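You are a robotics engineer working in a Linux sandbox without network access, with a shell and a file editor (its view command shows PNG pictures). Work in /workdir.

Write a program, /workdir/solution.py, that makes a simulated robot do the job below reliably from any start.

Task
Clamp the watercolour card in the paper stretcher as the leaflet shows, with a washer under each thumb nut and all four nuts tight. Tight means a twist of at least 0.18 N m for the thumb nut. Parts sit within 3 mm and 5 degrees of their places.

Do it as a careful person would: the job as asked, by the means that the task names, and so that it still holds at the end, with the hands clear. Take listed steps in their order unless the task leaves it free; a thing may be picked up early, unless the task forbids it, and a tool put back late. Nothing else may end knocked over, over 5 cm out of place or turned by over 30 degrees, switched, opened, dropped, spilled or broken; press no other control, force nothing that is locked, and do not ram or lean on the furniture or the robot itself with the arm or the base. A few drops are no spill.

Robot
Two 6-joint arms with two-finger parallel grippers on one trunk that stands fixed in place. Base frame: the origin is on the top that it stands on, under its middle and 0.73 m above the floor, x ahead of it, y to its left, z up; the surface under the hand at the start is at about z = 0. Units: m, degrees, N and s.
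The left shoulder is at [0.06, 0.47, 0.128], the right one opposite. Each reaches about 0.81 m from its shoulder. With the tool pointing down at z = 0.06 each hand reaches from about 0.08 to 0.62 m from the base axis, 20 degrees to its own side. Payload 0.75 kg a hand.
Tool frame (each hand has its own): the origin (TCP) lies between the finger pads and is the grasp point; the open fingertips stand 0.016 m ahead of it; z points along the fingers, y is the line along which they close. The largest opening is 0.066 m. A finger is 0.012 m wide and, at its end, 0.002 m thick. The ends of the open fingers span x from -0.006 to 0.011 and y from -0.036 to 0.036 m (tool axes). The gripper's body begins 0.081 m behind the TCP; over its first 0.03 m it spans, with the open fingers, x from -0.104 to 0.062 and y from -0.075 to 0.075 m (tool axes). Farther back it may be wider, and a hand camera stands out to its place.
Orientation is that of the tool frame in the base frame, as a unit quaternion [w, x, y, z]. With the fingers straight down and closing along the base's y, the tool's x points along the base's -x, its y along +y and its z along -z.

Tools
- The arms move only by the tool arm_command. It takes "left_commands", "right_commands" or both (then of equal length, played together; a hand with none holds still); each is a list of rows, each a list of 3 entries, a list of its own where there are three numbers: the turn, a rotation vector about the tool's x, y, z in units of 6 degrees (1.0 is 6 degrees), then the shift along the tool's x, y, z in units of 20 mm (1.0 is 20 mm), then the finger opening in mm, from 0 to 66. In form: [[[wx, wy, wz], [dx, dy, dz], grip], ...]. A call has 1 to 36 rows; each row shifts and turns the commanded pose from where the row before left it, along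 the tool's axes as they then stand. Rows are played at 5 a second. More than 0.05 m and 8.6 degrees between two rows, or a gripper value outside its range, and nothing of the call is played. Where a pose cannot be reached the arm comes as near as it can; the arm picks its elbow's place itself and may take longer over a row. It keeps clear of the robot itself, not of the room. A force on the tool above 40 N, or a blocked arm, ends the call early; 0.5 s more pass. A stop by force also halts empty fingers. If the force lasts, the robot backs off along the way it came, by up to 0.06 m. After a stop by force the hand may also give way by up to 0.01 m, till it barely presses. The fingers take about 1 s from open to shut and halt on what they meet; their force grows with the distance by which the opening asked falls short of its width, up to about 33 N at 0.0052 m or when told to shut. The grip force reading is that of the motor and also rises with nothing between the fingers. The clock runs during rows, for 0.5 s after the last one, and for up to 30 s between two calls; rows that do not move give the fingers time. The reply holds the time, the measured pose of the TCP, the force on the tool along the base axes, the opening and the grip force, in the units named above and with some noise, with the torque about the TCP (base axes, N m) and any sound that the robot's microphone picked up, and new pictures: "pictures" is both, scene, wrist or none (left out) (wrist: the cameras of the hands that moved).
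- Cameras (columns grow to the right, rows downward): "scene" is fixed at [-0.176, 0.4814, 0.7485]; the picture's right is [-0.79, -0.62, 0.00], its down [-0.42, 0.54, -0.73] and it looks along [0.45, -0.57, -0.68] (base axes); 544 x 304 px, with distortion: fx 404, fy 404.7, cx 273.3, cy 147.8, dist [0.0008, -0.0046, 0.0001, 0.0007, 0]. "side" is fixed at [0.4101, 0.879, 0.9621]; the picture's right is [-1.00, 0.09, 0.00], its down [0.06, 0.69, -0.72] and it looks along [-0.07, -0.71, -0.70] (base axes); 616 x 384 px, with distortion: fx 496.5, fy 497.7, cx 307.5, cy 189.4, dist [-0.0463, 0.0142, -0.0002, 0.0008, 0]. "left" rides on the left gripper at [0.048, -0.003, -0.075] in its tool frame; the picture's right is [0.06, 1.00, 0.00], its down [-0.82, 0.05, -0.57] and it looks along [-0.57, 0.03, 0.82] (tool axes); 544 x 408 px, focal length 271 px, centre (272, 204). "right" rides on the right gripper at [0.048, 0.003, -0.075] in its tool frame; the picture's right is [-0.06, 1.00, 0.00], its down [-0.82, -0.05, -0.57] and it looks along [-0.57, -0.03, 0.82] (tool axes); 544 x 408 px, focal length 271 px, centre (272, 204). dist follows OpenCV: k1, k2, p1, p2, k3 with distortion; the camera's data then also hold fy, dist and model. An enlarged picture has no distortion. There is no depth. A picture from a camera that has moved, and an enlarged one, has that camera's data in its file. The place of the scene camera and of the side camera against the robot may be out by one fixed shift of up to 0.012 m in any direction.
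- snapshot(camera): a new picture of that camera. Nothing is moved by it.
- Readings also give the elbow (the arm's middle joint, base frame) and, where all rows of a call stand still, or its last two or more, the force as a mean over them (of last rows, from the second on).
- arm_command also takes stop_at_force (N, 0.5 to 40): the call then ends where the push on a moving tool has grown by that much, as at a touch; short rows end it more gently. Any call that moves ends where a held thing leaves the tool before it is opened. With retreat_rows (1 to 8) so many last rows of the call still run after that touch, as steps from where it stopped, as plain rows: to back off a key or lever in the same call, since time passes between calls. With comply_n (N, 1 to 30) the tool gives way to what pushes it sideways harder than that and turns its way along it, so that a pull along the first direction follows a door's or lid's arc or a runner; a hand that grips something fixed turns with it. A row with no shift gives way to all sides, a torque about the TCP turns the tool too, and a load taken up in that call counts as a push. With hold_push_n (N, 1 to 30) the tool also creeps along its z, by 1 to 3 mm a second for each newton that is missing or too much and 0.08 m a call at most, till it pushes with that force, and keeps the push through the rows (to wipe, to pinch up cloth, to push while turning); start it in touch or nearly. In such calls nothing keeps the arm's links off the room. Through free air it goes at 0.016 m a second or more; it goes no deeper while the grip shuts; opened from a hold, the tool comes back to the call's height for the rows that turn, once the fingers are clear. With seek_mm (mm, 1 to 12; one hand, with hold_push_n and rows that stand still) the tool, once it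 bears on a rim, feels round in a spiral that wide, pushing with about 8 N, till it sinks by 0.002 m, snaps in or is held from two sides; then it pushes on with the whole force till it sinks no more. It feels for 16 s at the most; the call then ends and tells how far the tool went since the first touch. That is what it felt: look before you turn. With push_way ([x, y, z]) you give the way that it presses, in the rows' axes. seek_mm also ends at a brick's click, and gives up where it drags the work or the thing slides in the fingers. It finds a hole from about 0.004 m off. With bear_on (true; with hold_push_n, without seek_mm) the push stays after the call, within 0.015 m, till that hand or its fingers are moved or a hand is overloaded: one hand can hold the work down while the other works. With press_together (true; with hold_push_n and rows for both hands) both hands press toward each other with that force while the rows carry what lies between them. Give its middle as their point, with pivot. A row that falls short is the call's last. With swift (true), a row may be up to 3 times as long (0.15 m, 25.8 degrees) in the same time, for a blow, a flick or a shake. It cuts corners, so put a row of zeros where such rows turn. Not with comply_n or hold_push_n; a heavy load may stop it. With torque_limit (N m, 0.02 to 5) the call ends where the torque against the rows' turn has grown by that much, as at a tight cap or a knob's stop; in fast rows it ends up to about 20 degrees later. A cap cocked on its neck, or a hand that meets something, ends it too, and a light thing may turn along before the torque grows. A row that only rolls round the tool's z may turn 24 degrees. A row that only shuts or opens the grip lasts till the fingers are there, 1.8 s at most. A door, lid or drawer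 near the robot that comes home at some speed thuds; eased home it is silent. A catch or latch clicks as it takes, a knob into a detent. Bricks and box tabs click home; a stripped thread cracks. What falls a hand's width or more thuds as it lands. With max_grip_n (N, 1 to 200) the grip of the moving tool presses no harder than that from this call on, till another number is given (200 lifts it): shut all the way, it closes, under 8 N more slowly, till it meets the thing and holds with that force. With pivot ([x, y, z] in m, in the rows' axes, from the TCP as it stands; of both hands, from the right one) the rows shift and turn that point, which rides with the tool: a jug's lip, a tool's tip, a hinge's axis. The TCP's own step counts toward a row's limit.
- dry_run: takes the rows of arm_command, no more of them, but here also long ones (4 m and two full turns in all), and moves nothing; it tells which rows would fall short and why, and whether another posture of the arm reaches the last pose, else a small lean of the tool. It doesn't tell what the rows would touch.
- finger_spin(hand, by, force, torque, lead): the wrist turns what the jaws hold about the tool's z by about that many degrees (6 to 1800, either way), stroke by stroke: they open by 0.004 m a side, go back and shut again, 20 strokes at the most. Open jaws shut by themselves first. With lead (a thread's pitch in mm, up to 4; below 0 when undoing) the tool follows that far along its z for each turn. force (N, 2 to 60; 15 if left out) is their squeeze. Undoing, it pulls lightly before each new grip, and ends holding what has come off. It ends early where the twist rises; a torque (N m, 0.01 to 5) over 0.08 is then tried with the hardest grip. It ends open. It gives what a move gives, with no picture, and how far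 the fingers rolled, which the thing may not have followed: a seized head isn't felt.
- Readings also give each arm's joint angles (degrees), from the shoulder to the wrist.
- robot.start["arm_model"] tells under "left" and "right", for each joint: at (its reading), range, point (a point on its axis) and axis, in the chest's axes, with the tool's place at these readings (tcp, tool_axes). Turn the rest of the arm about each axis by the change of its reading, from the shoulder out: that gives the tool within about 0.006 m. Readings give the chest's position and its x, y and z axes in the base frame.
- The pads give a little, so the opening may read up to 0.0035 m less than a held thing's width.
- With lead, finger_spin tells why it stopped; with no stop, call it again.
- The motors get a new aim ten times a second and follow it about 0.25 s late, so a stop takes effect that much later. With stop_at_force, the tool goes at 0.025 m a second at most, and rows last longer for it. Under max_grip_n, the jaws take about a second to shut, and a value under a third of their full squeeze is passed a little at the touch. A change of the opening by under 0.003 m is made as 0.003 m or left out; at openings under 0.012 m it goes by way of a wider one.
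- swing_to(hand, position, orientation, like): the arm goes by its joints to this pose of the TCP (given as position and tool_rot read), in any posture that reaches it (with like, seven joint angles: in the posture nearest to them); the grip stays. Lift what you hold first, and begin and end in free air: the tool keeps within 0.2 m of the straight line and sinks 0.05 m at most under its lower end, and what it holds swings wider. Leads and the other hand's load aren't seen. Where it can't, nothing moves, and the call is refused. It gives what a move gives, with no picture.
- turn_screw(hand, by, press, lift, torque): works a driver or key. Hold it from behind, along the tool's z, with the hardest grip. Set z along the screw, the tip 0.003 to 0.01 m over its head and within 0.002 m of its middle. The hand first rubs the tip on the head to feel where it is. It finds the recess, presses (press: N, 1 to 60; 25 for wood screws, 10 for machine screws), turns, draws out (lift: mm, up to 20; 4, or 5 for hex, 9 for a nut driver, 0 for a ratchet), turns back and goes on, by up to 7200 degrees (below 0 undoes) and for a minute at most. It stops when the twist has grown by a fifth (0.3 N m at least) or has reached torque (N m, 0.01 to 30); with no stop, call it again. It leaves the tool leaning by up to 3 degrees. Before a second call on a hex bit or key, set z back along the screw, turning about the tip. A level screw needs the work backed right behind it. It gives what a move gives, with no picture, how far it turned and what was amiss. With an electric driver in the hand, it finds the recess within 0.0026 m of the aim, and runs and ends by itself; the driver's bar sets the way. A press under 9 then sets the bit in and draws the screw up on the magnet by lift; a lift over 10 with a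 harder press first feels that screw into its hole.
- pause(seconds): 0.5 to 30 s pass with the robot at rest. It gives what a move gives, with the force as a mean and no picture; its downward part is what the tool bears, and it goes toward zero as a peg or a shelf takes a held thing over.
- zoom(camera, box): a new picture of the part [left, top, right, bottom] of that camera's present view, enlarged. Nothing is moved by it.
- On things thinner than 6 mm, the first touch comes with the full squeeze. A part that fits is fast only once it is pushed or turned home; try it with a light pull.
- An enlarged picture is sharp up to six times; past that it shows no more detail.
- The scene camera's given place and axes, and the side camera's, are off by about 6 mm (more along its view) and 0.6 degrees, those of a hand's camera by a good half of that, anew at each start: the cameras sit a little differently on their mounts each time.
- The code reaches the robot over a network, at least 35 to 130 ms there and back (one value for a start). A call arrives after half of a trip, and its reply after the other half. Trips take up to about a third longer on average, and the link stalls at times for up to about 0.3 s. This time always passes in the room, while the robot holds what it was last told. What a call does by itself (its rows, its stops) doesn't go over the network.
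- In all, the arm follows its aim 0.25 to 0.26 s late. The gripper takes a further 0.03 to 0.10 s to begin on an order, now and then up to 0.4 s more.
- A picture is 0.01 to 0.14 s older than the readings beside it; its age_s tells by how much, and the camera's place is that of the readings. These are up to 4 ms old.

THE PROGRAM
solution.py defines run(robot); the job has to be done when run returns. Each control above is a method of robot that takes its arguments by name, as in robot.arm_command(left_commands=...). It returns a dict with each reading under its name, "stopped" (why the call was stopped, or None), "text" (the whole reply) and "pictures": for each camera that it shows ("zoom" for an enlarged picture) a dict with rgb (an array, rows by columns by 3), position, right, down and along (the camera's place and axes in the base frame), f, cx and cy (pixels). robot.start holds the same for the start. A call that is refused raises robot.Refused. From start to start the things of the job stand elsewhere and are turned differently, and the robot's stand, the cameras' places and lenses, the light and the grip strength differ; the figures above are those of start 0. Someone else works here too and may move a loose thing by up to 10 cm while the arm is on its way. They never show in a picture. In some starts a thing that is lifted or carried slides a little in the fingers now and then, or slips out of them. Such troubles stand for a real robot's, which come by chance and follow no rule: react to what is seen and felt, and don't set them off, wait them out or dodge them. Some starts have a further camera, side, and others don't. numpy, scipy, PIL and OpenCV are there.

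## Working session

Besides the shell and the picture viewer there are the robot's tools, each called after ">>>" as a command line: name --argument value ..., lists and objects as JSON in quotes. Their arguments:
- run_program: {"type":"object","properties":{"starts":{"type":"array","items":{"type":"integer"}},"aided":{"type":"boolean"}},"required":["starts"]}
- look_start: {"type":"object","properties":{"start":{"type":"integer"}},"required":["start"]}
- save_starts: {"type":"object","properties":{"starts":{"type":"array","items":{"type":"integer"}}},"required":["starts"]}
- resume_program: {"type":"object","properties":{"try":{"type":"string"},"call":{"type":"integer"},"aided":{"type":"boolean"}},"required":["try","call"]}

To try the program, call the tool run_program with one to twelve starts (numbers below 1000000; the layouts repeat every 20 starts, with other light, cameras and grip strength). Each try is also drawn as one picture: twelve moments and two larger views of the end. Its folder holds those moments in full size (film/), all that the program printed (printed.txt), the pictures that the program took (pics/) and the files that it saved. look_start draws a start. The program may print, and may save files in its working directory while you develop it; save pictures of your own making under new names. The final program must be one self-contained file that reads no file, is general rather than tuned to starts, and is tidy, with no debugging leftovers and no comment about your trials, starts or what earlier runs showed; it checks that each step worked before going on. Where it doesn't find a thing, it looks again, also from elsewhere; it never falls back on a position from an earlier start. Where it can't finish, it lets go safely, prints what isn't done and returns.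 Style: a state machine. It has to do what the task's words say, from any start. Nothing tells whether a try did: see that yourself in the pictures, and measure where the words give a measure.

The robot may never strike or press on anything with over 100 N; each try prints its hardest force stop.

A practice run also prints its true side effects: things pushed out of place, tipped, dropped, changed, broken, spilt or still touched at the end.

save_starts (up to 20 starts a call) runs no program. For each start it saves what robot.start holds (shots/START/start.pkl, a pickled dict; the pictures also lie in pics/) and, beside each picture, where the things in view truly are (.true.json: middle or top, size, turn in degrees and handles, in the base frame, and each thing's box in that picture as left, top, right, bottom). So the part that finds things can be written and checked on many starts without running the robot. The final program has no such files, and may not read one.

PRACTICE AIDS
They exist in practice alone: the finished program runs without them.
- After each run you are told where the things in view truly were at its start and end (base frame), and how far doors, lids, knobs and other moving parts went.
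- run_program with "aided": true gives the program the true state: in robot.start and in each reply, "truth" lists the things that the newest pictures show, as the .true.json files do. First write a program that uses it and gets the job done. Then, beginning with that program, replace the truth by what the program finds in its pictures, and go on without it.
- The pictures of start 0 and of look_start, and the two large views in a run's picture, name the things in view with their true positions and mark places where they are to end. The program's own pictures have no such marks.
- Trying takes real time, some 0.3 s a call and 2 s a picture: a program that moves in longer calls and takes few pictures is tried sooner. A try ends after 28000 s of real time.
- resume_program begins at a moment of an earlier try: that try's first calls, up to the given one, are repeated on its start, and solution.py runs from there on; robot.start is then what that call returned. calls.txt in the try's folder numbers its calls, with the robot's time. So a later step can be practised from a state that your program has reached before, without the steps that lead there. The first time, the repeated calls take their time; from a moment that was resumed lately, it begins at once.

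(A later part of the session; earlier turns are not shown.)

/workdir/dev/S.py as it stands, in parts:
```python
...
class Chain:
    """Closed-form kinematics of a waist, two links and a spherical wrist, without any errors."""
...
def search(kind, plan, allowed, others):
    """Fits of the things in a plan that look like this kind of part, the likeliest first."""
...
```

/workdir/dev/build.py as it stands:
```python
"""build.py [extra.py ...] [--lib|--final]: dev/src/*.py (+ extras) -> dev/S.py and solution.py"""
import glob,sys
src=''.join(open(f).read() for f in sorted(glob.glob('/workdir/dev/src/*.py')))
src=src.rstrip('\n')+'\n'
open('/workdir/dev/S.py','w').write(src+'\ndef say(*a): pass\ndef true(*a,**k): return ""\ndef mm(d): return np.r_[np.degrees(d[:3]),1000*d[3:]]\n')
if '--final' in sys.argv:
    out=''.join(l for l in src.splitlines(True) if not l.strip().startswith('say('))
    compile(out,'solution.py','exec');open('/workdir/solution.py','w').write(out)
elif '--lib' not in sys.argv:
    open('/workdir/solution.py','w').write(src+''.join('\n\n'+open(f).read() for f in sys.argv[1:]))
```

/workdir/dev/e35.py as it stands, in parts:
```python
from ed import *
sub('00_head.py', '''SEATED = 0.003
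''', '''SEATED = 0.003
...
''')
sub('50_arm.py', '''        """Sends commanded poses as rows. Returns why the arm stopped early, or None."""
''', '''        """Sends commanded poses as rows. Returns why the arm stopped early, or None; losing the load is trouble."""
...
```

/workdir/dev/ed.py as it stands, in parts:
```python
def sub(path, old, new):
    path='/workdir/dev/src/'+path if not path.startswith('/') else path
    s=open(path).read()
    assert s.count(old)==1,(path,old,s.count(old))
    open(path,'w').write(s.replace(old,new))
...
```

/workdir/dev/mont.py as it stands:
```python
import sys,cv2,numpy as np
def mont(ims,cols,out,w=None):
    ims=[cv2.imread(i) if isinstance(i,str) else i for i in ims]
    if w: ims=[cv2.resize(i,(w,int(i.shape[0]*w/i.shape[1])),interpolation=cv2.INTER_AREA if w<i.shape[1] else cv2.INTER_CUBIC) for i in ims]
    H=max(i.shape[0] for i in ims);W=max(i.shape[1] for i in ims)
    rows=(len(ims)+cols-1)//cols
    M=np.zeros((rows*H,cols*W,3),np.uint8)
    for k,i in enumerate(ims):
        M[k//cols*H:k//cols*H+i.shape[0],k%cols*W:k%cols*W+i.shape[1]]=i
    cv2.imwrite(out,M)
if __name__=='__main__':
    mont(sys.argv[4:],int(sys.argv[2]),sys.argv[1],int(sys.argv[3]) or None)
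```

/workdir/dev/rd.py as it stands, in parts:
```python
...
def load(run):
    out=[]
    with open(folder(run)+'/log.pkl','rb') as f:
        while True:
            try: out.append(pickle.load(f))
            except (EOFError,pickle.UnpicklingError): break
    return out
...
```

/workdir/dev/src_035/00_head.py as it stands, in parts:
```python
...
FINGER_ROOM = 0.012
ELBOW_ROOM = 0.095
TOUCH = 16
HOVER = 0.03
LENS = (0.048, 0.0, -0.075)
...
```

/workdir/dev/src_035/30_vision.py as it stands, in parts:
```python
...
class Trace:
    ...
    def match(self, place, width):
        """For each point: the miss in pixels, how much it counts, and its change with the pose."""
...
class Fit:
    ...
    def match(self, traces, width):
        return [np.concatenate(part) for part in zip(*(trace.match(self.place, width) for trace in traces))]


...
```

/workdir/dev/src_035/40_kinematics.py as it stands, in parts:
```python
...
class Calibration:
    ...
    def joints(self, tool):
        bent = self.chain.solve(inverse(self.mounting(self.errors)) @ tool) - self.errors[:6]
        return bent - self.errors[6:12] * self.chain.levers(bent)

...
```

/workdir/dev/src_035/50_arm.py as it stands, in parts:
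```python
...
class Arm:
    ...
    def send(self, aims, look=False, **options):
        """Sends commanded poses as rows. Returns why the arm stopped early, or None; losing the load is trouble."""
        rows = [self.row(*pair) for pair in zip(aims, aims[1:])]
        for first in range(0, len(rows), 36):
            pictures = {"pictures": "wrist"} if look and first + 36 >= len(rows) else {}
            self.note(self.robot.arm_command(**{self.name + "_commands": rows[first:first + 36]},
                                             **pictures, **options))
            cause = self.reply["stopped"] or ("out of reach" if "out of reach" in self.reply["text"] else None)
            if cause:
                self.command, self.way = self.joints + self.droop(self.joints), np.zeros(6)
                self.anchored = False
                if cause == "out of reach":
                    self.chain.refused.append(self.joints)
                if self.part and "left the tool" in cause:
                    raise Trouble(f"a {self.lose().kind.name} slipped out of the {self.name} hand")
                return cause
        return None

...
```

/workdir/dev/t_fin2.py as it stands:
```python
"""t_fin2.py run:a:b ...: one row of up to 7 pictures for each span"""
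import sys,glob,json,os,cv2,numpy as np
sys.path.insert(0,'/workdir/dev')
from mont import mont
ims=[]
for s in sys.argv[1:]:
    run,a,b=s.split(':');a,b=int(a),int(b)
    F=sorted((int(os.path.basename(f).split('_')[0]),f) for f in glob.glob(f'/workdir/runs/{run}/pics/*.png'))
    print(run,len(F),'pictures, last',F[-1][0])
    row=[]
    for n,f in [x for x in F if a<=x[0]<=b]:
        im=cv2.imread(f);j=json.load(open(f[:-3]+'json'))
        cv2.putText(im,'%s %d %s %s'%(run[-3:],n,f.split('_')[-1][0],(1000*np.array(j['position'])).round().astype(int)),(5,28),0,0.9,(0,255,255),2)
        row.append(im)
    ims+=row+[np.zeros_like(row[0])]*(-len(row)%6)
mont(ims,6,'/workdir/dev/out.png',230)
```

View /workdir/dev/out.png

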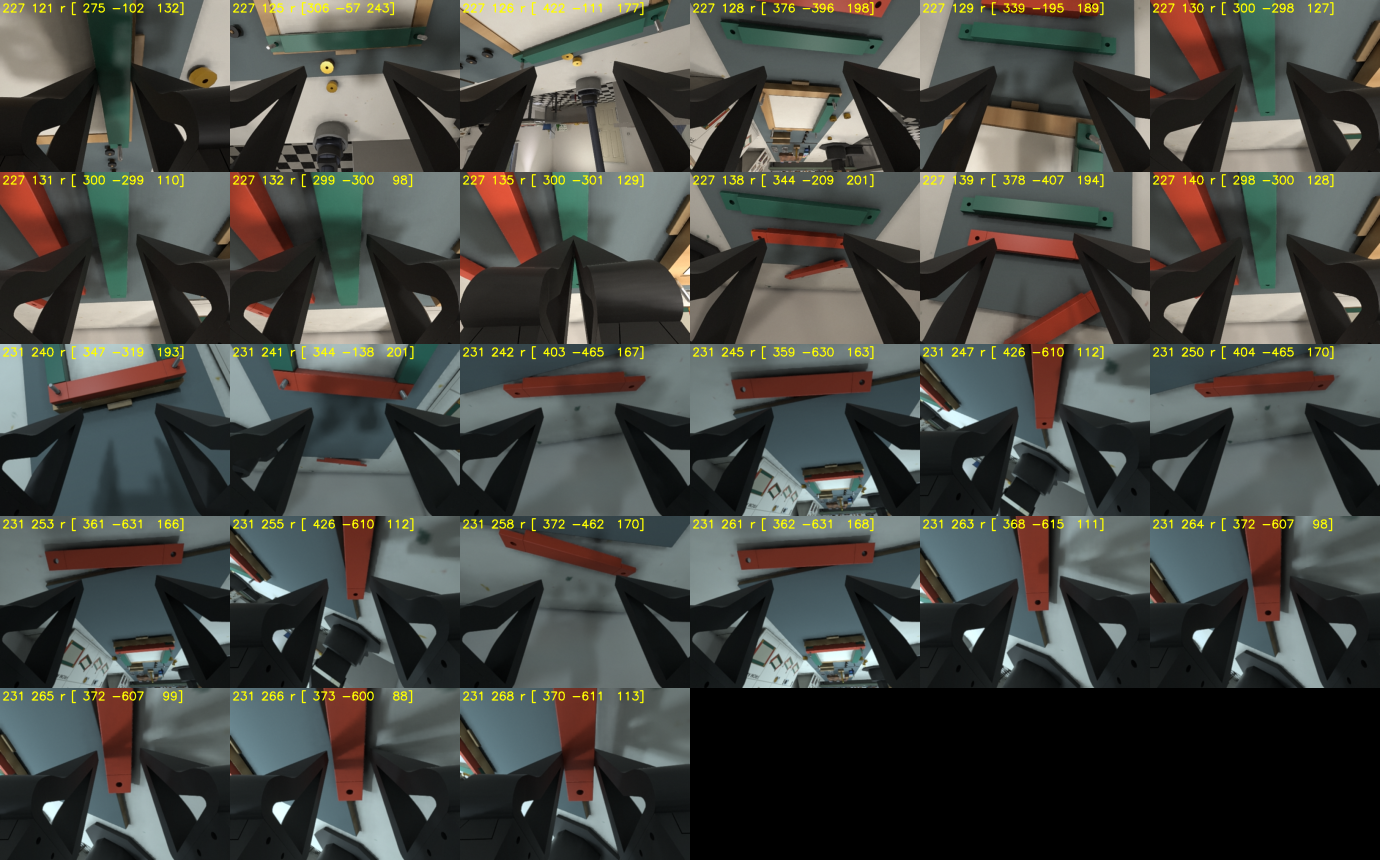

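```bash
cd /workdir && cat > dev/t_shut.py <<'EOF'
"""t_shut.py run...: pictures in which the fingers are shut on nothing (dark column between the pads)"""
import sys,glob,json,os,cv2,numpy as np
sys.path.insert(0,'/workdir/dev')
from mont import mont
ref=cv2.imread('/workdir/runs/035_start227/pics/135_right.png',0)
m=np.zeros_like(ref,bool);m[200:400,150:250]=1;m[200:400,295:395]=1;m[185:230,255:290]=0
m&=ref<70
ims=[]
for run in sys.argv[1:]:
    F=sorted((int(os.path.basename(f).split('_')[0]),f) for f in glob.glob(f'{run}/pics/*.png') if 'scene' not in f and 'side' not in f)
    hits=[]
    for n,f in F:
        g=cv2.imread(f,0).astype(float)
        band=g[215:330,236:262].mean()+g[215:330,284:310].mean()
        side=np.percentile(g[:150],70)
        if g[215:330,236:262].std()<12 and g[215:330,284:310].std()<12 and band/2<0.55*side and band/2<62 and n>90: hits.append((n,f))
    print(run,[n for n,_ in hits][:30])
    for n,f in hits[:6]:
        im=cv2.imread(f);cv2.putText(im,'%s %d'%(run[-3:],n),(5,35),0,1.2,(0,255,255),2);ims.append(im)
mont(ims,8,'/workdir/dev/out.png',170)
EOF
python3 dev/t_shut.py runs/035_start*
```

```text
runs/035_start221 [371, 372, 373, 555, 556, 688]
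runs/035_start223 [328, 329, 334, 804, 805, 806, 807, 808]
runs/035_start225 [427, 542, 543, 661, 852, 853, 862, 870, 880, 881, 889, 890, 907, 908, 917]
runs/035_start227 [535, 536, 893, 982]
runs/035_start229 [486, 487, 636]
runs/035_start231 [378, 379, 380, 381, 423, 424, 425, 865, 866, 867]
runs/035_start234 [247, 248, 249]
runs/035_start235 [588, 589, 590, 1112, 1113]
runs/035_start236 [238, 608, 721]
runs/035_start239 [373, 956]
```

View /workdir/dev/out.png

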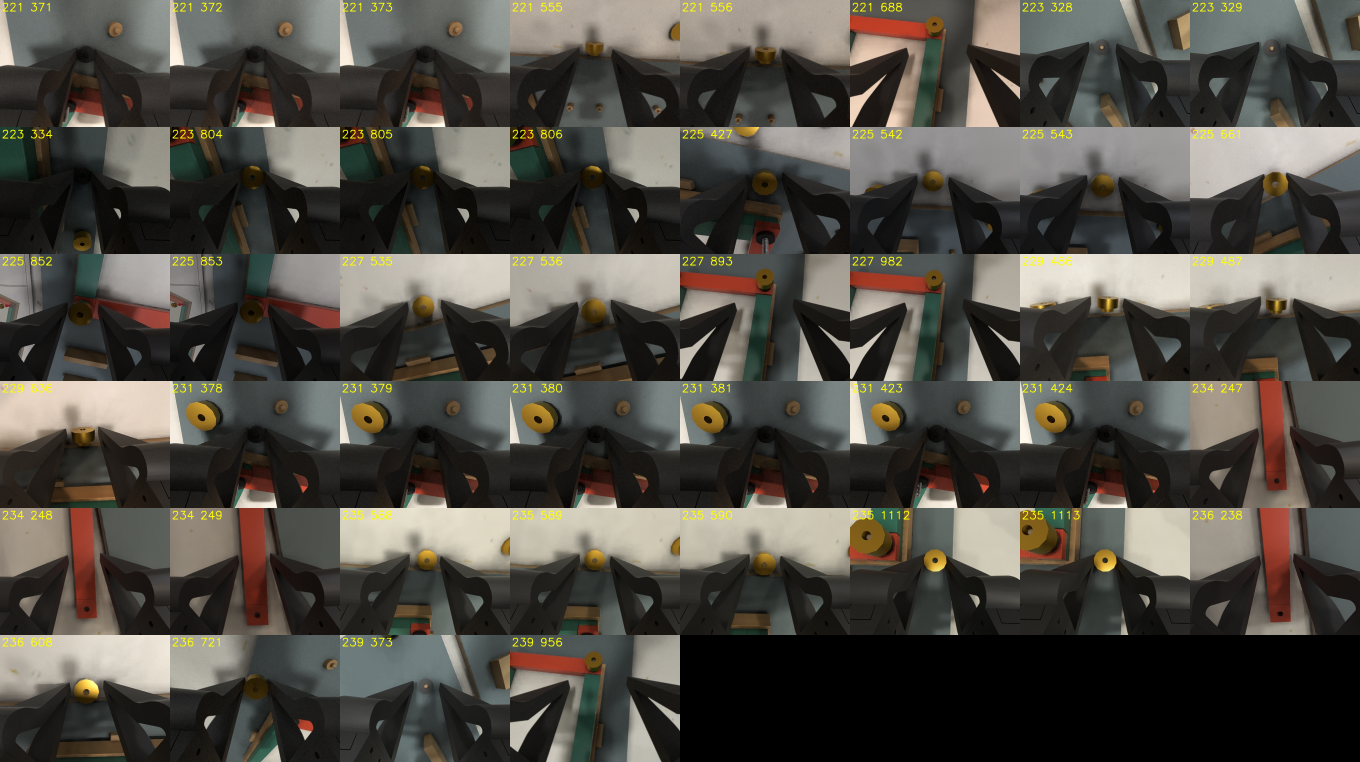

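```bash
cd /workdir && cat > dev/t_shut.py <<'EOF'
"""t_shut.py run...: pictures in which the fingers are shut on nothing (template on the log-gradient)"""
import sys,glob,os,cv2,numpy as np
sys.path.insert(0,'/workdir/dev')
from mont import mont
def feat(f,flip):
    g=cv2.GaussianBlur(np.log(cv2.imread(f,0).astype(np.float32)+12),(0,0),1.5)
    if flip: g=g[:,::-1].copy()
    return np.minimum(np.hypot(cv2.Sobel(g,-1,1,0),cv2.Sobel(g,-1,0,1)),0.5)
ref=feat('/workdir/runs/035_start227/pics/135_right.png',0)[150:390,130:410]
ims=[]
for run in sys.argv[1:]:
    F=sorted((int(os.path.basename(f).split('_')[0]),f) for f in glob.glob(f'{run}/pics/*.png') if 'scene' not in f and 'side' not in f)
    S=sorted(((float(cv2.matchTemplate(feat(f,'left' in f)[135:408,110:430],ref,cv2.TM_CCOEFF_NORMED).max()),n,f) for n,f in F if n>85),reverse=True)
    print(run,' '.join('%d:%.2f'%(n,s) for s,n,_ in S[:4]))
    for s,n,f in S[:3]:
        if s>0.4: im=cv2.imread(f);cv2.putText(im,'%s %d %.2f'%(run[-3:],n,s),(5,35),0,1.2,(0,255,255),2);ims.append(im)
mont(ims[:24],6,'/workdir/dev/out.png',200)
EOF
python3 dev/t_shut.py runs/035_start*
```

```text
runs/035_start221 369:0.18 292:0.17 371:0.17 373:0.16
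runs/035_start223 365:0.16 358:0.16 359:0.16 366:0.16
runs/035_start225 89:0.45 86:0.44 88:0.43 87:0.43
runs/035_start227 135:1.00 308:0.17 266:0.16 307:0.16
runs/035_start229 411:0.20 463:0.19 410:0.19 413:0.19
runs/035_start231 88:0.28 87:0.28 86:0.28 89:0.27
runs/035_start234 929:0.56 332:0.16 331:0.16 346:0.16
runs/035_start235 1076:0.34 87:0.27 86:0.27 398:0.17
runs/035_start236 375:0.15 364:0.15 627:0.15 365:0.15
runs/035_start239 423:0.37 414:0.21 299:0.17 274:0.14
```

View /workdir/dev/out.png

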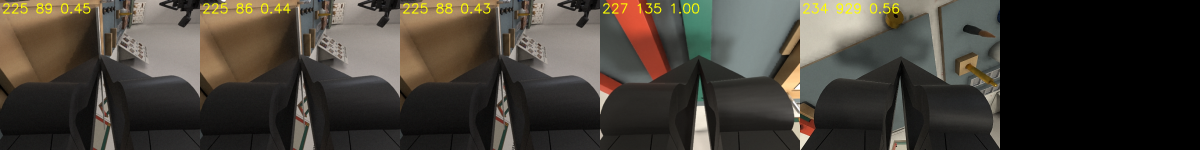

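```bash
cd /workdir && python3 dev/t_fin2.py 035_start234:923:934 035_start235:1070:1082 035_start239:412:430
```

```text
035_start234 623 pictures, last 1214
035_start235 791 pictures, last 1269
035_start239 562 pictures, last 956
```

View /workdir/dev/out.png

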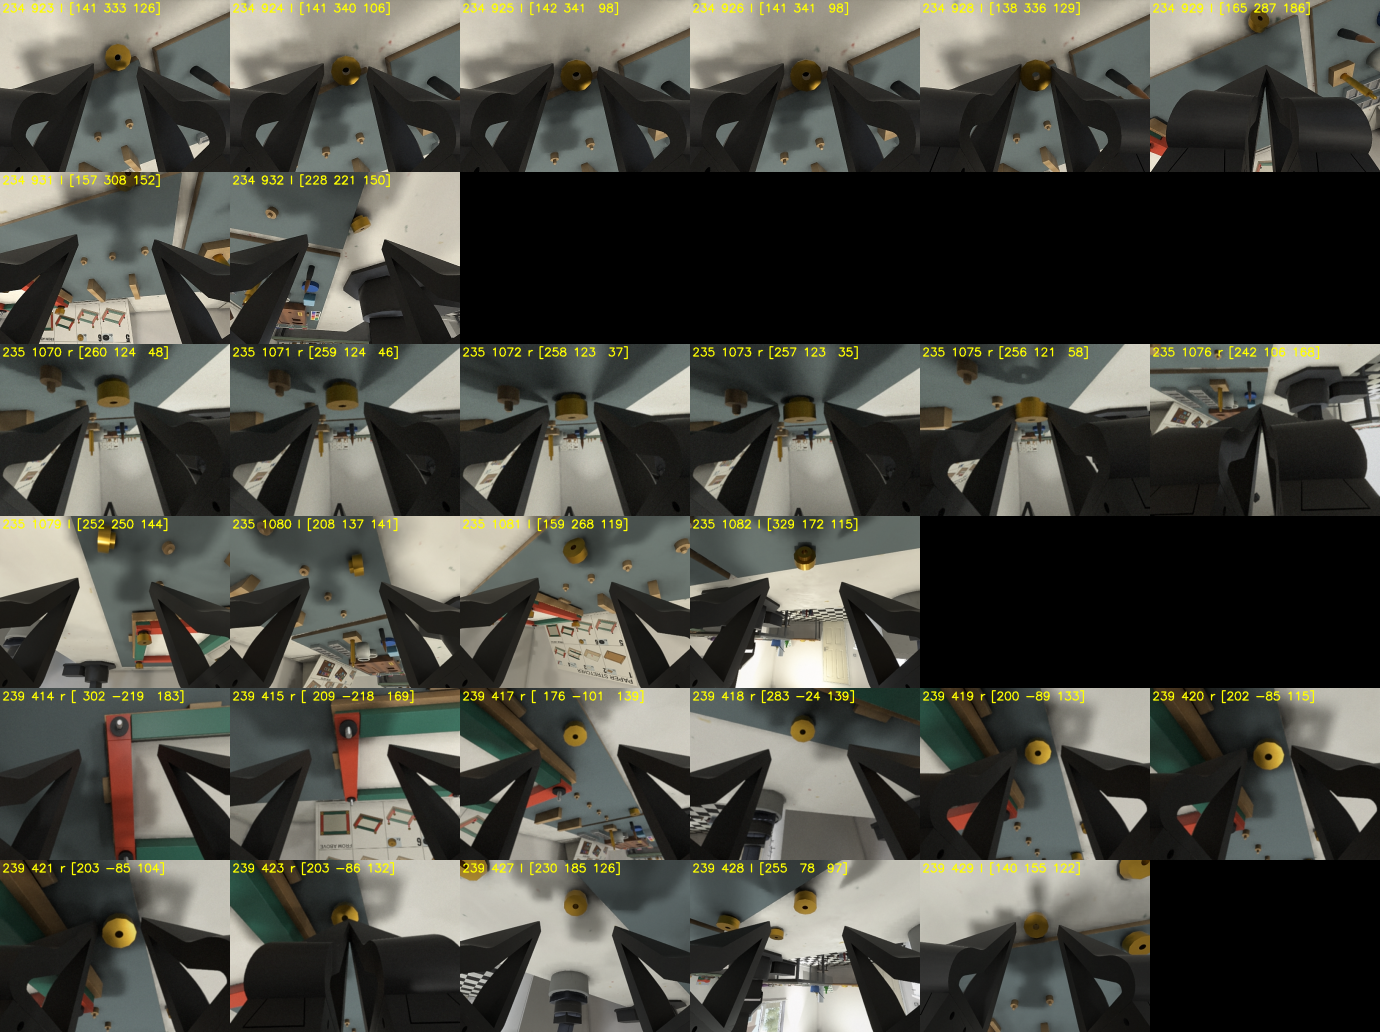

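```bash
cd /workdir && sed -n 204,216p runs/035_start231/calls.txt | tr '\n' ';' && cat > solution.py <<'EOF'
def run(robot):
    s = robot.start
    print("stopped:", s.get("stopped"))
    print(s.get("text", "")[:900])
EOF
```

```text
204 561.4 s arm_command;205 563.1 s arm_command;206 571.9 s arm_command;207 576.6 s arm_command;208 577.4 s swing_to;209 578.5 s arm_command;210 583.0 s arm_command;211 590.9 s arm_command;212 592.7 s arm_command;213 601.9 s arm_command;214 606.4 s arm_command;215 607.2 s swing_to;216 608.4 s arm_command;
```

>>> resume_program --try "035_start231" --call 207

```text
start 231: the program ran to its end; ended at 577 s after 0 calls; force stops 0; side effects: none; picture: runs/036_start231/film.png
truly, at the start (base frame, m): watercolour card middle [0.42, 0.172, 0.041], turned -90.0 degrees; long clamp bar middle [0.18, -0.152, 0.01], turned 93.0 degrees; short clamp bar middle [0.36, -0.413, 0.02], turned 0.0 degrees; long clamp bar middle [0.36, -0.353, 0.02], turned 0.0 degrees; short clamp bar middle [0.384, -0.543, 0.014], turned 170.0 degrees; washer middle [0.3, 0.257, 0.022], turned -90.0 degrees; washer middle [0.3, 0.2, 0.022], turned -90.0 degrees; washer middle [0.3, 0.143, 0.022], turned -90.0 degrees; washer middle [0.3, 0.086, 0.022], turned -90.0 degrees; thumb nut middle [0.185, 0.259, 0.012], turned -86.0 degrees; thumb nut middle [0.189, 0.177, 0.01], turned 71.0 degrees; thumb nut middle [0.504, -0.03, 0.02], turned -74.0 degrees; thumb nut middle [0.232, 0.056, 0.02], turned 135.0 degrees; stretcher base middle [0.36, -0.108, 0.041], turned -90.0 degrees; stretcher parts board middle [0.36, -0.108, 0.02], turned -90.0 degrees; brush handle middle [0.33, 0.367, 0.053], turned -90.0 degrees
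truly, at the end (base frame, m): watercolour card middle [0.36, -0.109, 0.035], turned -90.0 degrees; long clamp bar middle [0.277, -0.107, 0.044], turned -90.0 degrees; short clamp bar middle [0.36, -0.221, 0.044], turned 0.0 degrees; long clamp bar middle [0.442, -0.108, 0.044], turned 90.0 degrees; short clamp bar middle [0.384, -0.543, 0.013], turned 170.0 degrees; washer middle [0.3, 0.257, 0.022], turned -90.0 degrees; washer middle [0.3, 0.2, 0.022], turned -90.0 degrees; washer middle [0.3, 0.143, 0.022], turned -90.0 degrees; washer middle [0.3, 0.086, 0.022], turned -90.0 degrees; thumb nut middle [0.185, 0.259, 0.012], turned -86.0 degrees; thumb nut middle [0.189, 0.177, 0.01], turned 71.0 degrees; thumb nut middle [0.504, -0.03, 0.02], turned -74.0 degrees; thumb nut middle [0.232, 0.056, 0.02], turned 135.0 degrees; brush handle middle [0.33, 0.367, 0.053], turned -90.0 degrees; water pot middle [0.33, 0.447, 0.036], turned -90.0 degrees; brush head middle [0.25, 0.367, 0.041], turned -90.0 degrees
stopped: stopped in row 21 (right hand): the arm was blocked; the commanded pose is now the measured one
time_s: 576.6
left_position: [0.297, 0.4311, 0.2428]
left_tool_rot: [0.002, -0.004, 1.0, 0.003]
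left_force: [0.8, 0.4, 0.6]
left_ft_torque: [0.02, 0.05, -0.06]
left_finger_gap: 0.066
left_gripper_force: 0.0
left_joint angles: [9.7, -22.5, 0.0, 109.7, -0.4, 92.7, 10.1]
left_elbow: [0.0006, 0.4799, 0.4279]
right_position: [0.3645, -0.5662, 0.0648]
right_tool_rot: [-0.284, 0.951, -0.029, -0.119]
right_force: [3.6, -1.8, -2.1]
right_ft_torque: [-0.1, -0.05, -0.03]
right_finger_gap: 0.038
right_gripper_force: 0.0
right_joint angles: [-30.7, 18.8, 0.0, 104.8, 21.4, 86.3, 145.7]
right_elbow: [0.1919, -0.548, 0.3929]
right joints allow a turn about the tool's z of: [30.0, -320.0]
the right forearm leant on something, up to 14 N
chest position: [0.0, 0.0001, 0.128]
chest axes: [[1.0, 0.0, 0.0], [0.0, 1.0, 0.0], [0.0, 0.0, 1.0]]
stops so far: 1
stopped in row 21 (right hand): the arm was blocked;
```

```bash
cd /workdir && cp dev/final_035.py solution.py && cmp solution.py runs/035_start231/solution.py && echo restored
```

```text
restored
```

```bash
cd /workdir; cat dev/src/40_kinematics.py | sed -n 1,85p; grep -n "def hand_cloud" -B1 -A32 dev/src/*.py | cut -d- -f3-; cat dev/t_stops.py
```

```text
# ---------------------------------------------------------------- kinematics and calibration

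class Chain:
    """Closed-form kinematics of a waist, two links and a spherical wrist, without any errors."""

    def __init__(self, model, chest):
        points = np.array(model["point"], float)
        self.shoulder = points[1] + chest
        self.upper = np.linalg.norm(points[3] - points[1])
        self.fore = np.linalg.norm(points[5] - points[3])
        self.hand = np.linalg.norm(model["tcp"] - points[5])
        self.side = np.sign(self.shoulder[1])
        waist = sorted([-self.side * WAIST_INWARD, self.side * WAIST_OUTWARD])
        self.limits = np.radians([waist, (-60, 79), (10, 147), (-130, 130), (14, 124), (-172, 172)])
        self.wall, self.refused = -np.inf, []

    def frames(self, joints):
        """The axes of the upper arm, the forearm, the wrist and the tool."""
        upper = turn(joints[0] * UP) @ turn(joints[1] * LEFT)
        fore = upper @ turn(joints[2] * LEFT)
        wrist = fore @ turn(joints[3] * UP) @ turn(joints[4] * LEFT)
        return upper, fore, wrist, wrist @ turn(joints[5] * UP)

    def forward(self, joints):
        upper, fore, _, tool = self.frames(joints)
        return pose(self.shoulder + self.upper * upper[:, 2] + self.fore * fore[:, 2] + self.hand * tool[:, 2], tool)

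    def solve(self, tool):
        """The joints for a pose or a stack of poses, elbow up; past its reach, those of a straight arm."""
        x, y, z = (tool[..., :3, 3] - self.hand * tool[..., :3, 2] - self.shoulder).T
        waist = np.arctan2(y, x)
        bend = np.arccos(np.clip((x * x + y * y + z * z - self.upper ** 2 - self.fore ** 2)
                                 / (2 * self.upper * self.fore), -1, 1))
        lift = np.arctan2(np.hypot(x, y), z) - np.arctan2(self.fore * np.sin(bend), self.upper + self.fore * np.cos(bend))
        x, y, z = np.moveaxis(tool[..., :3, :3].T, 1, 0)
        x, y = np.cos(waist) * x + np.sin(waist) * y, np.cos(waist) * y - np.sin(waist) * x
        x, z = np.cos(lift + bend) * x - np.sin(lift + bend) * z, np.cos(lift + bend) * z + np.sin(lift + bend) * x
        return np.array([waist, lift, bend, np.arctan2(y[2], x[2]), np.arccos(np.clip(z[2], -1, 1)),
                         np.arctan2(z[1], -z[0])]).T

    def room(self, joints):
        """How many degrees the joints stay from their nearest limit; the wall limits the elbow, too."""
        elbow = self.shoulder[1] + self.upper * np.sin(joints[..., 0]) * np.sin(joints[..., 1])
        own = np.minimum(joints - self.limits[:, 0], self.limits[:, 1] - joints).min(-1)
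        return np.degrees(np.minimum(own, 3 * (elbow - self.wall - ELBOW_ROOM) / self.upper))

    def strain(self, joints):
        """How awkward a posture is: a nearly straight elbow, a joint near its limit, a twisted wrist.

        It is out of the question near a limit, or near a posture that the robot has refused.
        """
        _, _, elbow, twist, _, roll = np.degrees(joints).T
        room = self.room(joints)
        for posture in self.refused:
            room = room * (np.abs(joints - posture)[..., :5].max(-1) > np.radians(7))
        return np.where(room < 1, np.inf, np.interp(elbow, (10, 35, 45), (34, 4, 0)) + np.interp(room, (1, 4, 10), (16, 4, 0))
                        + 0.03 * np.abs(twist) + 0.02 * np.abs(roll))

    def levers(self, joints):
        """The lever of the hand's weight about each joint."""
        upper, fore, wrist, _ = self.frames(joints)
        hand = 0.5 * self.hand * np.array([-wrist[1, 2], wrist[0, 2], 0])
        elbow = hand @ upper[:, 1] + self.fore * np.sin(joints[1] + joints[2])
        return np.array([0, elbow + self.upper * np.sin(joints[1]), elbow, hand @ fore[:, 2], hand @ wrist[:, 1], 0])


class Calibration:
    """Where hand and camera truly are, learned from sightings of the stretcher's base and of the fingers.

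    The unknowns are the joints' offsets, their sag, the arm's mounting and the camera's mounting.
    """

    SIGMA = np.r_[np.radians([1.5, 1, 1, 3, 2, 3]), np.radians([0.01, 0.3, 0.3, 2, 2, 0.01]),
                  np.radians([0.4, 0.4, 3]), 0.02, 0.02, 0.004, np.radians([0.5] * 3), [0.004] * 3]

    def __init__(self, chain, lens):
        self.chain, self.lens = chain, lens
        self.errors = np.zeros(len(self.SIGMA))
        self.covariance = np.diag(self.SIGMA ** 2)

    def mounting(self, errors):
        return moved(pose(self.chain.shoulder), errors[12:18]) @ pose(-self.chain.shoulder)

    def eye(self, errors=None):
        """The camera's pose in the tool's frame."""
@lru_cache(64)
dev/src/20_shapes.py:189:def hand_cloud(gap):
    """Points all over the gripper in the tool's frame, and how much room each stands for."""
    points, pads = [], []
    for depth in (0, 0.002, 0.005, 0.009, 0.014, 0.02, 0.028, 0.038, 0.05, 0.065, 0.08):
        for x in np.linspace(-0.002 - 0.36 * depth, 0.0085 + 0.3 * depth, 4):
            for y in (0.1 * depth, 0.002 + 0.44 * depth):
                points += [(x, side * (gap / 2 + y), TIP - depth) for side in (-1, 1)]
                pads += [0.06 * depth] * 2
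    for z in (-0.081, -0.111):
        for x in np.linspace(-0.104, 0.062, 10):
            for y in np.linspace(-0.075, 0.075, 9):
                points.append((x, y, z))
                pads.append(0.007)
    return np.array(points), np.array(pads)


from rd import *
import sys,numpy as np
for pat in sys.argv[1:]:
  for d in sorted(glob.glob(f'/workdir/runs/{pat}*')):
    run=d.split('/')[-1];m=(0,0)
    with open(d+'/log.pkl','rb') as f:
        i=-1
        while True:
            try: name,k,o=pickle.load(f);i+=1
            except Exception: break
            e=o.get('right_elbow')
            if e and e[1]<m[0]: m=(e[1],i)
            s=o.get('stopped')
            if s and 'torque' not in s and 'twist' not in s: 
                h='left' if 'left_commands' in k else 'right'
                print('  ',run,i,s[:130].replace('; the commanded pose is now the measured one',''),o[h+'_position'],o[h+'_force'],o[h+'_elbow'])
    print(run,'min elbow y',m)
```

```bash
cd /workdir && cat > dev/t_leant.py <<'EOF'
import sys,glob,pickle,re
for d in sorted(sum((glob.glob(f'/workdir/runs/{r}_start*') for r in sys.argv[1:]),[])):
    try: fh=open(d+'/log.pkl','rb')
    except OSError: continue
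    n=-1;kinds={}
    while True:
        try: e=pickle.load(fh)
        except Exception: break
        n+=1;o=e[2]
        if not isinstance(o,dict): continue
        for l in (o.get('text') or '').split('\n'):
            if re.match(r'(time_s|left_|right_|chest|stops so far|(left|right) joints allow|picture)',l): continue
            if 'leant' in l or 'struck' in l or 'blocked' in l or 'hit' in l.split():
                h='right' if 'right' in l else 'left'
                print(d[-12:],n,l[:90],o[h+'_position'],o[h+'_joint angles'])
            kinds[re.sub(r'[-0-9.]+','#',l)[:70]]=kinds.get(re.sub(r'[-0-9.]+','#',l)[:70],0)+1
    if '-k' in sys.argv: print(kinds)
EOF
time python3 dev/t_leant.py 026 027 028 029 030 031 034 | cut -c1-220
```

```text
/026_start21 105 the right forearm leant on something, up to 19 N [0.4228, -0.5516, 0.067] [-28.4, 22.5, 0.0, 99.0, 30.6, 82.8, -45.8]
/026_start21 106 the right forearm leant on something, up to 15 N [0.4141, -0.5157, 0.1429] [0.5, 0.7, 0.0, 106.9, -14.8, 71.7, 78.5]
/026_start31 222 the right forearm leant on something, up to 4 N [0.3773, 0.0148, 0.0975] [62.2, 40.5, 0.0, 55.4, -16.4, 73.2, 63.8]
/026_start32 104 the right upper arm leant on something, up to 31 N [0.2533, -0.3776, 0.2768] [40.7, -25.9, 0.0, 107.4, -16.7, 101.8, -70.5]
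/026_start32 104 stopped in row 10 (right hand): the arm was blocked (upper arm on something outside); the  [0.2533, -0.3776, 0.2768] [40.7, -25.9, 0.0, 107.4, -16.7, 101.8, -70.5]
/026_start32 105 the right upper arm leant on something, up to 14 N [0.2529, -0.3772, 0.2767] [40.7, -25.9, 0.0, 107.4, -16.5, 101.8, -70.3]
/026_start32 106 the right upper arm leant on something, up to 5 N [0.2634, -0.3138, 0.2719] [44.3, -9.9, 0.0, 94.4, -9.4, 110.1, -32.5]
/028_start71 262 the right forearm leant on something, up to 7 N [0.3681, -0.5686, 0.0481] [-30.6, 20.8, 0.0, 105.1, 21.2, 83.3, 146.1]
/028_start71 263 the right forearm leant on something, up to 5 N [0.3693, -0.5595, 0.0328] [-29.5, 22.1, 0.0, 106.7, 22.1, 80.5, 146.1]
034_start201 101 the right forearm leant on something, up to 9 N [0.4288, -0.5548, 0.0567] [-28.7, 22.7, 0.0, 100.4, 31.7, 78.7, -47.6]
034_start201 102 the right forearm leant on something, up to 4 N [0.4252, -0.5478, 0.0377] [-28.2, 24.1, 0.0, 102.7, 32.5, 75.8, -48.3]
034_start201 106 the right forearm leant on something, up to 6 N [0.423, -0.5517, 0.0493] [-29.0, 23.3, 0.0, 101.8, 32.3, 78.4, -48.1]
034_start201 107 the right forearm leant on something, up to 9 N [0.2791, -0.109, 0.1068] [57.8, 16.2, 0.0, 91.9, 2.2, 73.1, -39.2]
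real	0m15.149s
user	0m4.872s
sys	0m3.954s
```

```bash
cd /workdir && python3 dev/build.py --lib && cmp solution.py dev/final_035.py && cat > dev/t_wrist.py <<'EOF'
import sys,glob,pickle,re
sys.path.insert(0,'/workdir/dev')
import numpy as np,truth
from scipy.spatial.transform import Rotation
import S
rows=[]
for d in sorted(sum((glob.glob(f'/workdir/runs/{r}_start*') for r in sys.argv[1:]),[])):
    try: fh=open(d+'/log.pkl','rb')
    except OSError: continue
    n=-1;K=int(d.split('start')[1]);yb=truth.yb(K);ch=None
    while True:
        try: e=pickle.load(fh)
        except Exception: break
        n+=1;o=e[2]
        if not isinstance(o,dict) or 'right_position' not in o: continue
        if 'arm_model' in o: ch=S.Chain(o['arm_model']['right'],o['chest position']);hand=ch.hand
        w,x,y,z=o['right_tool_rot'];R=Rotation.from_quat([x,y,z,w]).as_matrix()
        wr=np.array(o['right_position'])-hand*R[:,2]
        m=re.search(r'right (\w+( arm)?) leant on something, up to (\d+)',o.get('text') or '')
        if wr[1]-yb<-0.50 and 'right_commands' in e[1]: rows.append((wr[1]-yb,d[-12:],n,(1000*wr).round(),'elbow %.3f'%(o['right_elbow'][1]-yb),o['right_joint angles'],m.group(0)[6:] if m else ''))
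print('hand',hand,len(rows))
for r in sorted(rows,key=lambda r:r[0])[:45]: print('%.3f'%r[0],*r[1:])
EOF
python3 dev/t_wrist.py 026 027 028 029 030 031 034 | cut -c1-190
```

```text
hand 0.19975217145252763 104
-0.568 /026_start31 221 [ 394. -676.  211.] elbow -0.443 [-31.7, 18.9, 0.0, 108.3, 20.7, 83.4, 144.9] 
-0.568 034_start211 271 [ 393. -676.  213.] elbow -0.442 [-31.8, 18.5, 0.0, 108.5, 21.2, 82.8, 144.7] 
-0.568 /028_start71 262 [ 409. -676.  212.] elbow -0.444 [-30.6, 20.8, 0.0, 105.1, 21.2, 83.3, 146.1] forearm leant on something, up to 7
-0.565 /028_start71 268 [ 409. -673.  211.] elbow -0.443 [-30.2, 20.7, 0.0, 105.4, 21.3, 83.6, 146.3] 
-0.565 /026_start31 214 [ 399. -673.  210.] elbow -0.442 [-31.0, 19.4, 0.0, 107.7, 21.1, 82.1, 145.7] 
-0.565 034_start201 106 [ 427. -673.  208.] elbow -0.446 [-29.0, 23.3, 0.0, 101.8, 32.3, 78.4, -48.1] forearm leant on something, up to 6
-0.565 034_start211 277 [ 395. -673.  213.] elbow -0.441 [-31.2, 18.6, 0.0, 108.4, 21.2, 82.8, 144.2] 
-0.565 034_start201 101 [ 430. -673.  218.] elbow -0.444 [-28.7, 22.7, 0.0, 100.4, 31.7, 78.7, -47.6] forearm leant on something, up to 9
-0.565 031_start101 118 [ 427. -673.  213.] elbow -0.445 [-28.9, 22.8, 0.0, 101.4, 31.4, 77.9, -47.6] 
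-0.565 /026_start21 99 [ 429. -673.  215.] elbow -0.444 [-28.7, 22.9, 0.0, 100.8, 31.6, 78.0, -47.3] 
-0.565 /026_start21 103 [ 427. -673.  212.] elbow -0.445 [-28.9, 22.9, 0.0, 101.4, 31.9, 77.8, -47.1] 
-0.564 030_start101 126 [ 426. -672.  214.] elbow -0.444 [-28.9, 22.5, 0.0, 101.6, 30.7, 77.3, -46.8] 
-0.564 /026_start21 105 [ 434. -672.  226.] elbow -0.443 [-28.4, 22.5, 0.0, 99.0, 30.6, 82.8, -45.8] forearm leant on something, up to 19
-0.560 /028_start71 264 [ 411. -668.  197.] elbow -0.445 [-29.5, 22.1, 0.0, 106.3, 22.1, 81.0, 146.1] 
-0.560 034_start211 272 [ 393. -668.  196.] elbow -0.443 [-30.7, 20.0, 0.0, 110.2, 22.2, 79.7, 144.1] 
-0.560 /028_start71 263 [ 410. -668.  196.] elbow -0.445 [-29.5, 22.1, 0.0, 106.7, 22.1, 80.5, 146.1] forearm leant on something, up to 5
-0.559 030_start101 134 [ 433. -667.  208.] elbow -0.444 [-27.9, 23.7, 0.0, 100.9, 31.3, 76.7, -47.1] 
-0.559 031_start101 127 [ 433. -667.  204.] elbow -0.445 [-27.9, 24.1, 0.0, 101.2, 32.2, 77.1, -47.8] 
-0.559 034_start201 102 [ 427. -667.  198.] elbow -0.446 [-28.2, 24.1, 0.0, 102.7, 32.5, 75.8, -48.3] forearm leant on something, up to 4
-0.559 034_start211 273 [ 395. -667.  194.] elbow -0.443 [-30.5, 20.3, 0.0, 110.1, 22.2, 79.7, 144.4] 
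-0.558 /028_start61 124 [ 425. -666.  215.] elbow -0.441 [-28.3, 21.8, 0.0, 102.7, 30.6, 75.8, -46.3] 
-0.558 034_start201 103 [ 429. -666.  199.] elbow -0.445 [-28.0, 24.0, 0.0, 102.5, 32.6, 75.9, -48.1] 
-0.558 034_start211 274 [ 395. -666.  198.] elbow -0.442 [-30.3, 19.9, 0.0, 109.9, 22.2, 79.9, 144.6] 
-0.556 /026_start31 217 [ 398. -664.  197.] elbow -0.441 [-29.9, 20.1, 0.0, 109.7, 21.8, 80.0, 145.1] 
-0.555 /026_start31 216 [ 399. -663.  195.] elbow -0.442 [-29.7, 20.4, 0.0, 109.7, 21.8, 80.0, 144.9] 
-0.555 /028_start61 131 [ 429. -663.  213.] elbow -0.441 [-27.6, 22.4, 0.0, 102.1, 30.7, 76.2, -47.2] 
-0.555 /026_start31 215 [ 398. -663.  197.] elbow -0.441 [-29.7, 20.2, 0.0, 109.7, 21.7, 79.9, 145.1] 
-0.555 /026_start21 100 [ 429. -663.  197.] elbow -0.444 [-27.6, 24.0, 0.0, 103.0, 32.6, 74.9, -48.5] 
-0.554 031_start101 119 [ 427. -662.  196.] elbow -0.444 [-27.6, 23.9, 0.0, 103.5, 32.6, 74.1, -48.4] 
-0.554 /028_start71 266 [ 410. -662.  188.] elbow -0.444 [-28.7, 22.8, 0.0, 107.5, 22.6, 78.7, 146.1] 
-0.554 /028_start71 265 [ 411. -662.  188.] elbow -0.444 [-28.7, 22.7, 0.0, 107.5, 22.5, 78.6, 146.1] 
-0.554 031_start101 120 [ 427. -662.  195.] elbow -0.444 [-27.6, 24.0, 0.0, 103.5, 33.1, 74.5, -48.4] 
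-0.553 /028_start71 267 [ 411. -661.  187.] elbow -0.444 [-28.5, 22.9, 0.0, 107.6, 22.6, 78.7, 146.1] 
-0.552 034_start211 275 [ 396. -660.  187.] elbow -0.442 [-29.5, 20.9, 0.0, 111.0, 22.7, 77.8, 144.2] 
-0.551 034_start211 276 [ 396. -659.  186.] elbow -0.442 [-29.4, 20.9, 0.0, 111.0, 22.7, 77.7, 144.2] 
-0.551 034_start201 104 [ 428. -659.  189.] elbow -0.444 [-27.2, 24.5, 0.0, 104.0, 33.6, 73.6, -48.8] 
-0.551 034_start201 105 [ 428. -659.  189.] elbow -0.444 [-27.1, 24.6, 0.0, 104.0, 33.6, 73.6, -48.8] 
-0.551 /026_start31 219 [ 399. -659.  187.] elbow -0.442 [-29.1, 21.1, 0.0, 110.6, 22.3, 78.0, 145.1] 
-0.551 /026_start31 220 [ 399. -659.  186.] elbow -0.442 [-29.1, 21.3, 0.0, 110.6, 22.4, 78.0, 145.1] 
-0.550 /026_start31 218 [ 399. -658.  189.] elbow -0.441 [-29.1, 20.9, 0.0, 110.5, 22.1, 78.0, 145.2] 
-0.550 030_start101 127 [ 430. -658.  199.] elbow -0.441 [-27.0, 23.6, 0.0, 103.2, 31.9, 73.9, -47.2] 
-0.550 031_start101 124 [ 428. -658.  189.] elbow -0.443 [-27.0, 24.5, 0.0, 104.2, 33.5, 72.8, -48.8] 
-0.549 031_start101 125 [ 428. -657.  189.] elbow -0.443 [-27.0, 24.5, 0.0, 104.2, 33.5, 72.7, -48.8] 
-0.549 031_start101 123 [ 428. -657.  189.] elbow -0.443 [-27.0, 24.4, 0.0, 104.2, 33.5, 72.8, -49.0] 
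-0.549 /026_start21 101 [ 429. -657.  189.] elbow -0.443 [-26.8, 24.5, 0.0, 104.0, 33.1, 73.2, -48.5] 
```

```bash
cd /workdir && cat > dev/e36.py <<'EOF'
from ed import *
sub('00_head.py', '''ELBOW_ROOM = 0.095
''', '''ELBOW_ROOM = 0.095
WRIST_ROOM = 0.036
''')
sub('40_kinematics.py', '''        """How many degrees the joints stay from their nearest limit; the wall limits the elbow, too."""
        elbow = self.shoulder[1] + self.upper * np.sin(joints[..., 0]) * np.sin(joints[..., 1])
        own = np.minimum(joints - self.limits[:, 0], self.limits[:, 1] - joints).min(-1)
        return np.degrees(np.minimum(own, 3 * (elbow - self.wall - ELBOW_ROOM) / self.upper))
''', '''        """How many degrees the joints stay from their nearest limit; the wall limits elbow and wrist, too."""
        waist, lift, bend = np.moveaxis(joints[..., :3], -1, 0)
        elbow = self.shoulder[1] - self.wall + self.upper * np.sin(waist) * np.sin(lift)
        wrist = elbow + self.fore * np.sin(waist) * np.sin(lift + bend)
        own = np.minimum(joints - self.limits[:, 0], self.limits[:, 1] - joints).min(-1)
        return np.degrees(np.minimum(own, 3 * np.minimum(elbow - ELBOW_ROOM, wrist - WRIST_ROOM) / self.upper))
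''')
sub('20_shapes.py', '''    for z in (-0.081, -0.111):
        for x in np.linspace(-0.104, 0.062, 10):
            for y in np.linspace(-0.075, 0.075, 9):
                points.append((x, y, z))
                pads.append(0.007)
    return np.array(points), np.array(pads)
''', '''    body = [*product(np.linspace(-0.104, 0.062, 10), np.linspace(-0.075, 0.075, 9), (-0.081, -0.111)),
            *product([-0.104], (-0.025, 0.025), [-0.15])]
    return np.array(points + body), np.array(pads + [0.007] * len(body))
''')
sub('50_arm.py', '''                if cause == "out of reach":
''', '''                if cause == "out of reach" or "leant on" in self.reply["text"]:
''')
EOF
cd dev && cp S.py S_old.py && python3 e36.py && cd .. && python3 dev/build.py --lib && cmp solution.py dev/final_035.py && cat dev/t_chain.py && cat dev/t_plan.py | head -50
```

```text
"""t_chain.py run ck seed count: planner chains for random nut poses"""
from off import *
run,n,seed,count=sys.argv[1],int(sys.argv[2]),int(sys.argv[3]),int(sys.argv[4])
cell=job_at(run,n);pl=Planner(cell);cell.right.chain.wall=cell.base[1,3]-WALL
nut=[p for p in cell.parts if p.kind is NUT and not p.done][0];rng=np.random.default_rng(seed)
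def chain(place):
    nut.place=place;out=[];t=time.process_time()
    for k in range(6):
        m=pl.plan(nut)
        if m is None: out.append('NONE');break
        gp=m.grip.place[:3,2];out.append('%s p%.0f (%.0f,%.0f) t%.0f'%(m.arm.name[0],np.degrees(np.arctan2(gp[0],-gp[2])),*(1000*m.goal[:2,3]),angle_between(m.goal[:3,2],UP)))
        if m.seat is not None: break
        g=m.goal
        if 5<angle_between(g[:3,2],UP)<30: g=pose(g[:3,3]-0.002*UP)
        nut.place=tidied(NUT,moved(g,np.r_[0,0,rng.normal()*0.05,rng.normal(size=2)*0.002,-0.0015]))
    print('(%.0f,%.0f) t%.0f h%.0f:'%(*(1000*place[:2,3]),angle_between(place[:3,2],UP),heading(place[:3,2])),' > '.join(out),'%.0fs'%(time.process_time()-t),flush=True)
if count==0:
    for h in range(0,360,45): chain(tidied(NUT,pose((0.2535,0.228,0.0245),about(UP,h)@about(LEFT,90))))
k=0
while k<count:
    x,y=rng.uniform((-0.23,-0.25),(0.15,0.36));tilt=rng.choice([90,90,180,0]);lvl=BOARD_TOP if x>-0.16 else 0
    if abs(x+0.16)<0.015: continue
    P=pose(apply(cell.base,(x,y,lvl-BASE_TOP+(NUT_RADIUS if tilt==90 else 0.008))),about(UP,rng.uniform(0,360))@about(LEFT,tilt))
    if clearance(cell.solids(nut),apply(P,NUT.cloud*(1.5,1.5,1))+0.008*UP)<0.001: continue
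    chain(tidied(NUT,P));k+=1
from off import *
S.say=print
NAME={'watercolour card':CARD,'long clamp bar':LONG_BAR,'short clamp bar':SHORT_BAR,'washer':WASHER,'thumb nut':NUT}
def world(k):
    st=pickle.load(open(f'/workdir/shots/{k}/start.pkl','rb'));cell=Cell(Fake(st))
    cell.base=pose([0.36,truth.yb(k),BASE_TOP]);cell.fixed=surroundings(cell.base,[a.chain.shoulder for a in cell.arms])
    cell.fixed.append(solid(pose([0.42,truth.yb(k)+0.28,0]),(0.08,0.066,0.04)))
    for t in truth.layout(k):
        kind=NAME.get(t['name'])
        if not kind: continue
        c=np.array(t['centre']);R=about(UP,t['yaw'])
        if kind is CARD: R=np.eye(3)
        elif kind is NUT and t['tilt']:
            s=-1 if t['tilt']<80 else (1 if hash((k,t['yaw']))%2 else -1)
            R=about(LEFT,s*t['tilt'])
        elif t['tilt']>100 or 25<t['tilt']: R=R@about(AHEAD,t['tilt']*(1 if abs(t['yaw'])<90 else -1))
        elif t['tilt']: R=R@about(LEFT,-t['tilt']*np.sign(R[1,0]))
        cell.parts.append(Part(kind,tidied(kind,pose(c,R))))
    return cell
def show(m,p): return f"{m.arm.name[0]} c{m.cost:.0f} p{angle_between(m.grip.place[:3,2],-UP):.0f} o{m.grip.place[0,3]*1000:.0f} ->"+(f"seat{m.seat}" if m.seat is not None else f"({m.goal[0,3]*1000:.0f},{m.goal[1,3]*1000:.0f},{m.goal[2,3]*1000:.0f} t{angle_between(m.goal[:3,2],UP):.0f})")
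if __name__=='__main__':
  for k in map(int,sys.argv[1:]):
    cell=world(k);pl=Planner(cell);print('layout',k,truth.yb(k))
    for kind in KINDS:
        for p in sorted([p for p in cell.parts if p.kind is kind],key=lambda p:abs(p.place[1,3])):
            s=f'  {kind.name} {(p.place[:3,3]*1000).round()} t{angle_between(p.place[:3,2],UP):.0f}: ';t0=time.time()
            if kind is CARD:
                m=CardHandler(cell,None).plan(p);s+=f'{m.arm.name} {m.cost:.0f}' if m else 'NONE';p.place=cell.base@CARD.seats[0];p.seat=0
            else:
              for n in range(5):
                m=pl.plan(p)
                if not m: s+='NONE';m=Move(0,0,0,0,0,pl.seat_goals(kind)[0][2])
                else: s+=show(m,p)+' | '
                for a in cell.arms:a.part=None
                if m.aloft:
                    a=m.arm;a.part=p;a.grip=m.grip.place;a.joints=a.solve(m.goal@inverse(m.grip.place));p.place=m.goal;s+=str(np.degrees(a.joints).round());continue
                if m.seat is not None: p.seat=m.seat;p.place=cell.base@kind.seats[m.seat];break
                p.place=tidied(kind,shifted(m.goal,-0.0015*UP))
            print(s,'%.1fs'%(time.time()-t0),flush=True)
```

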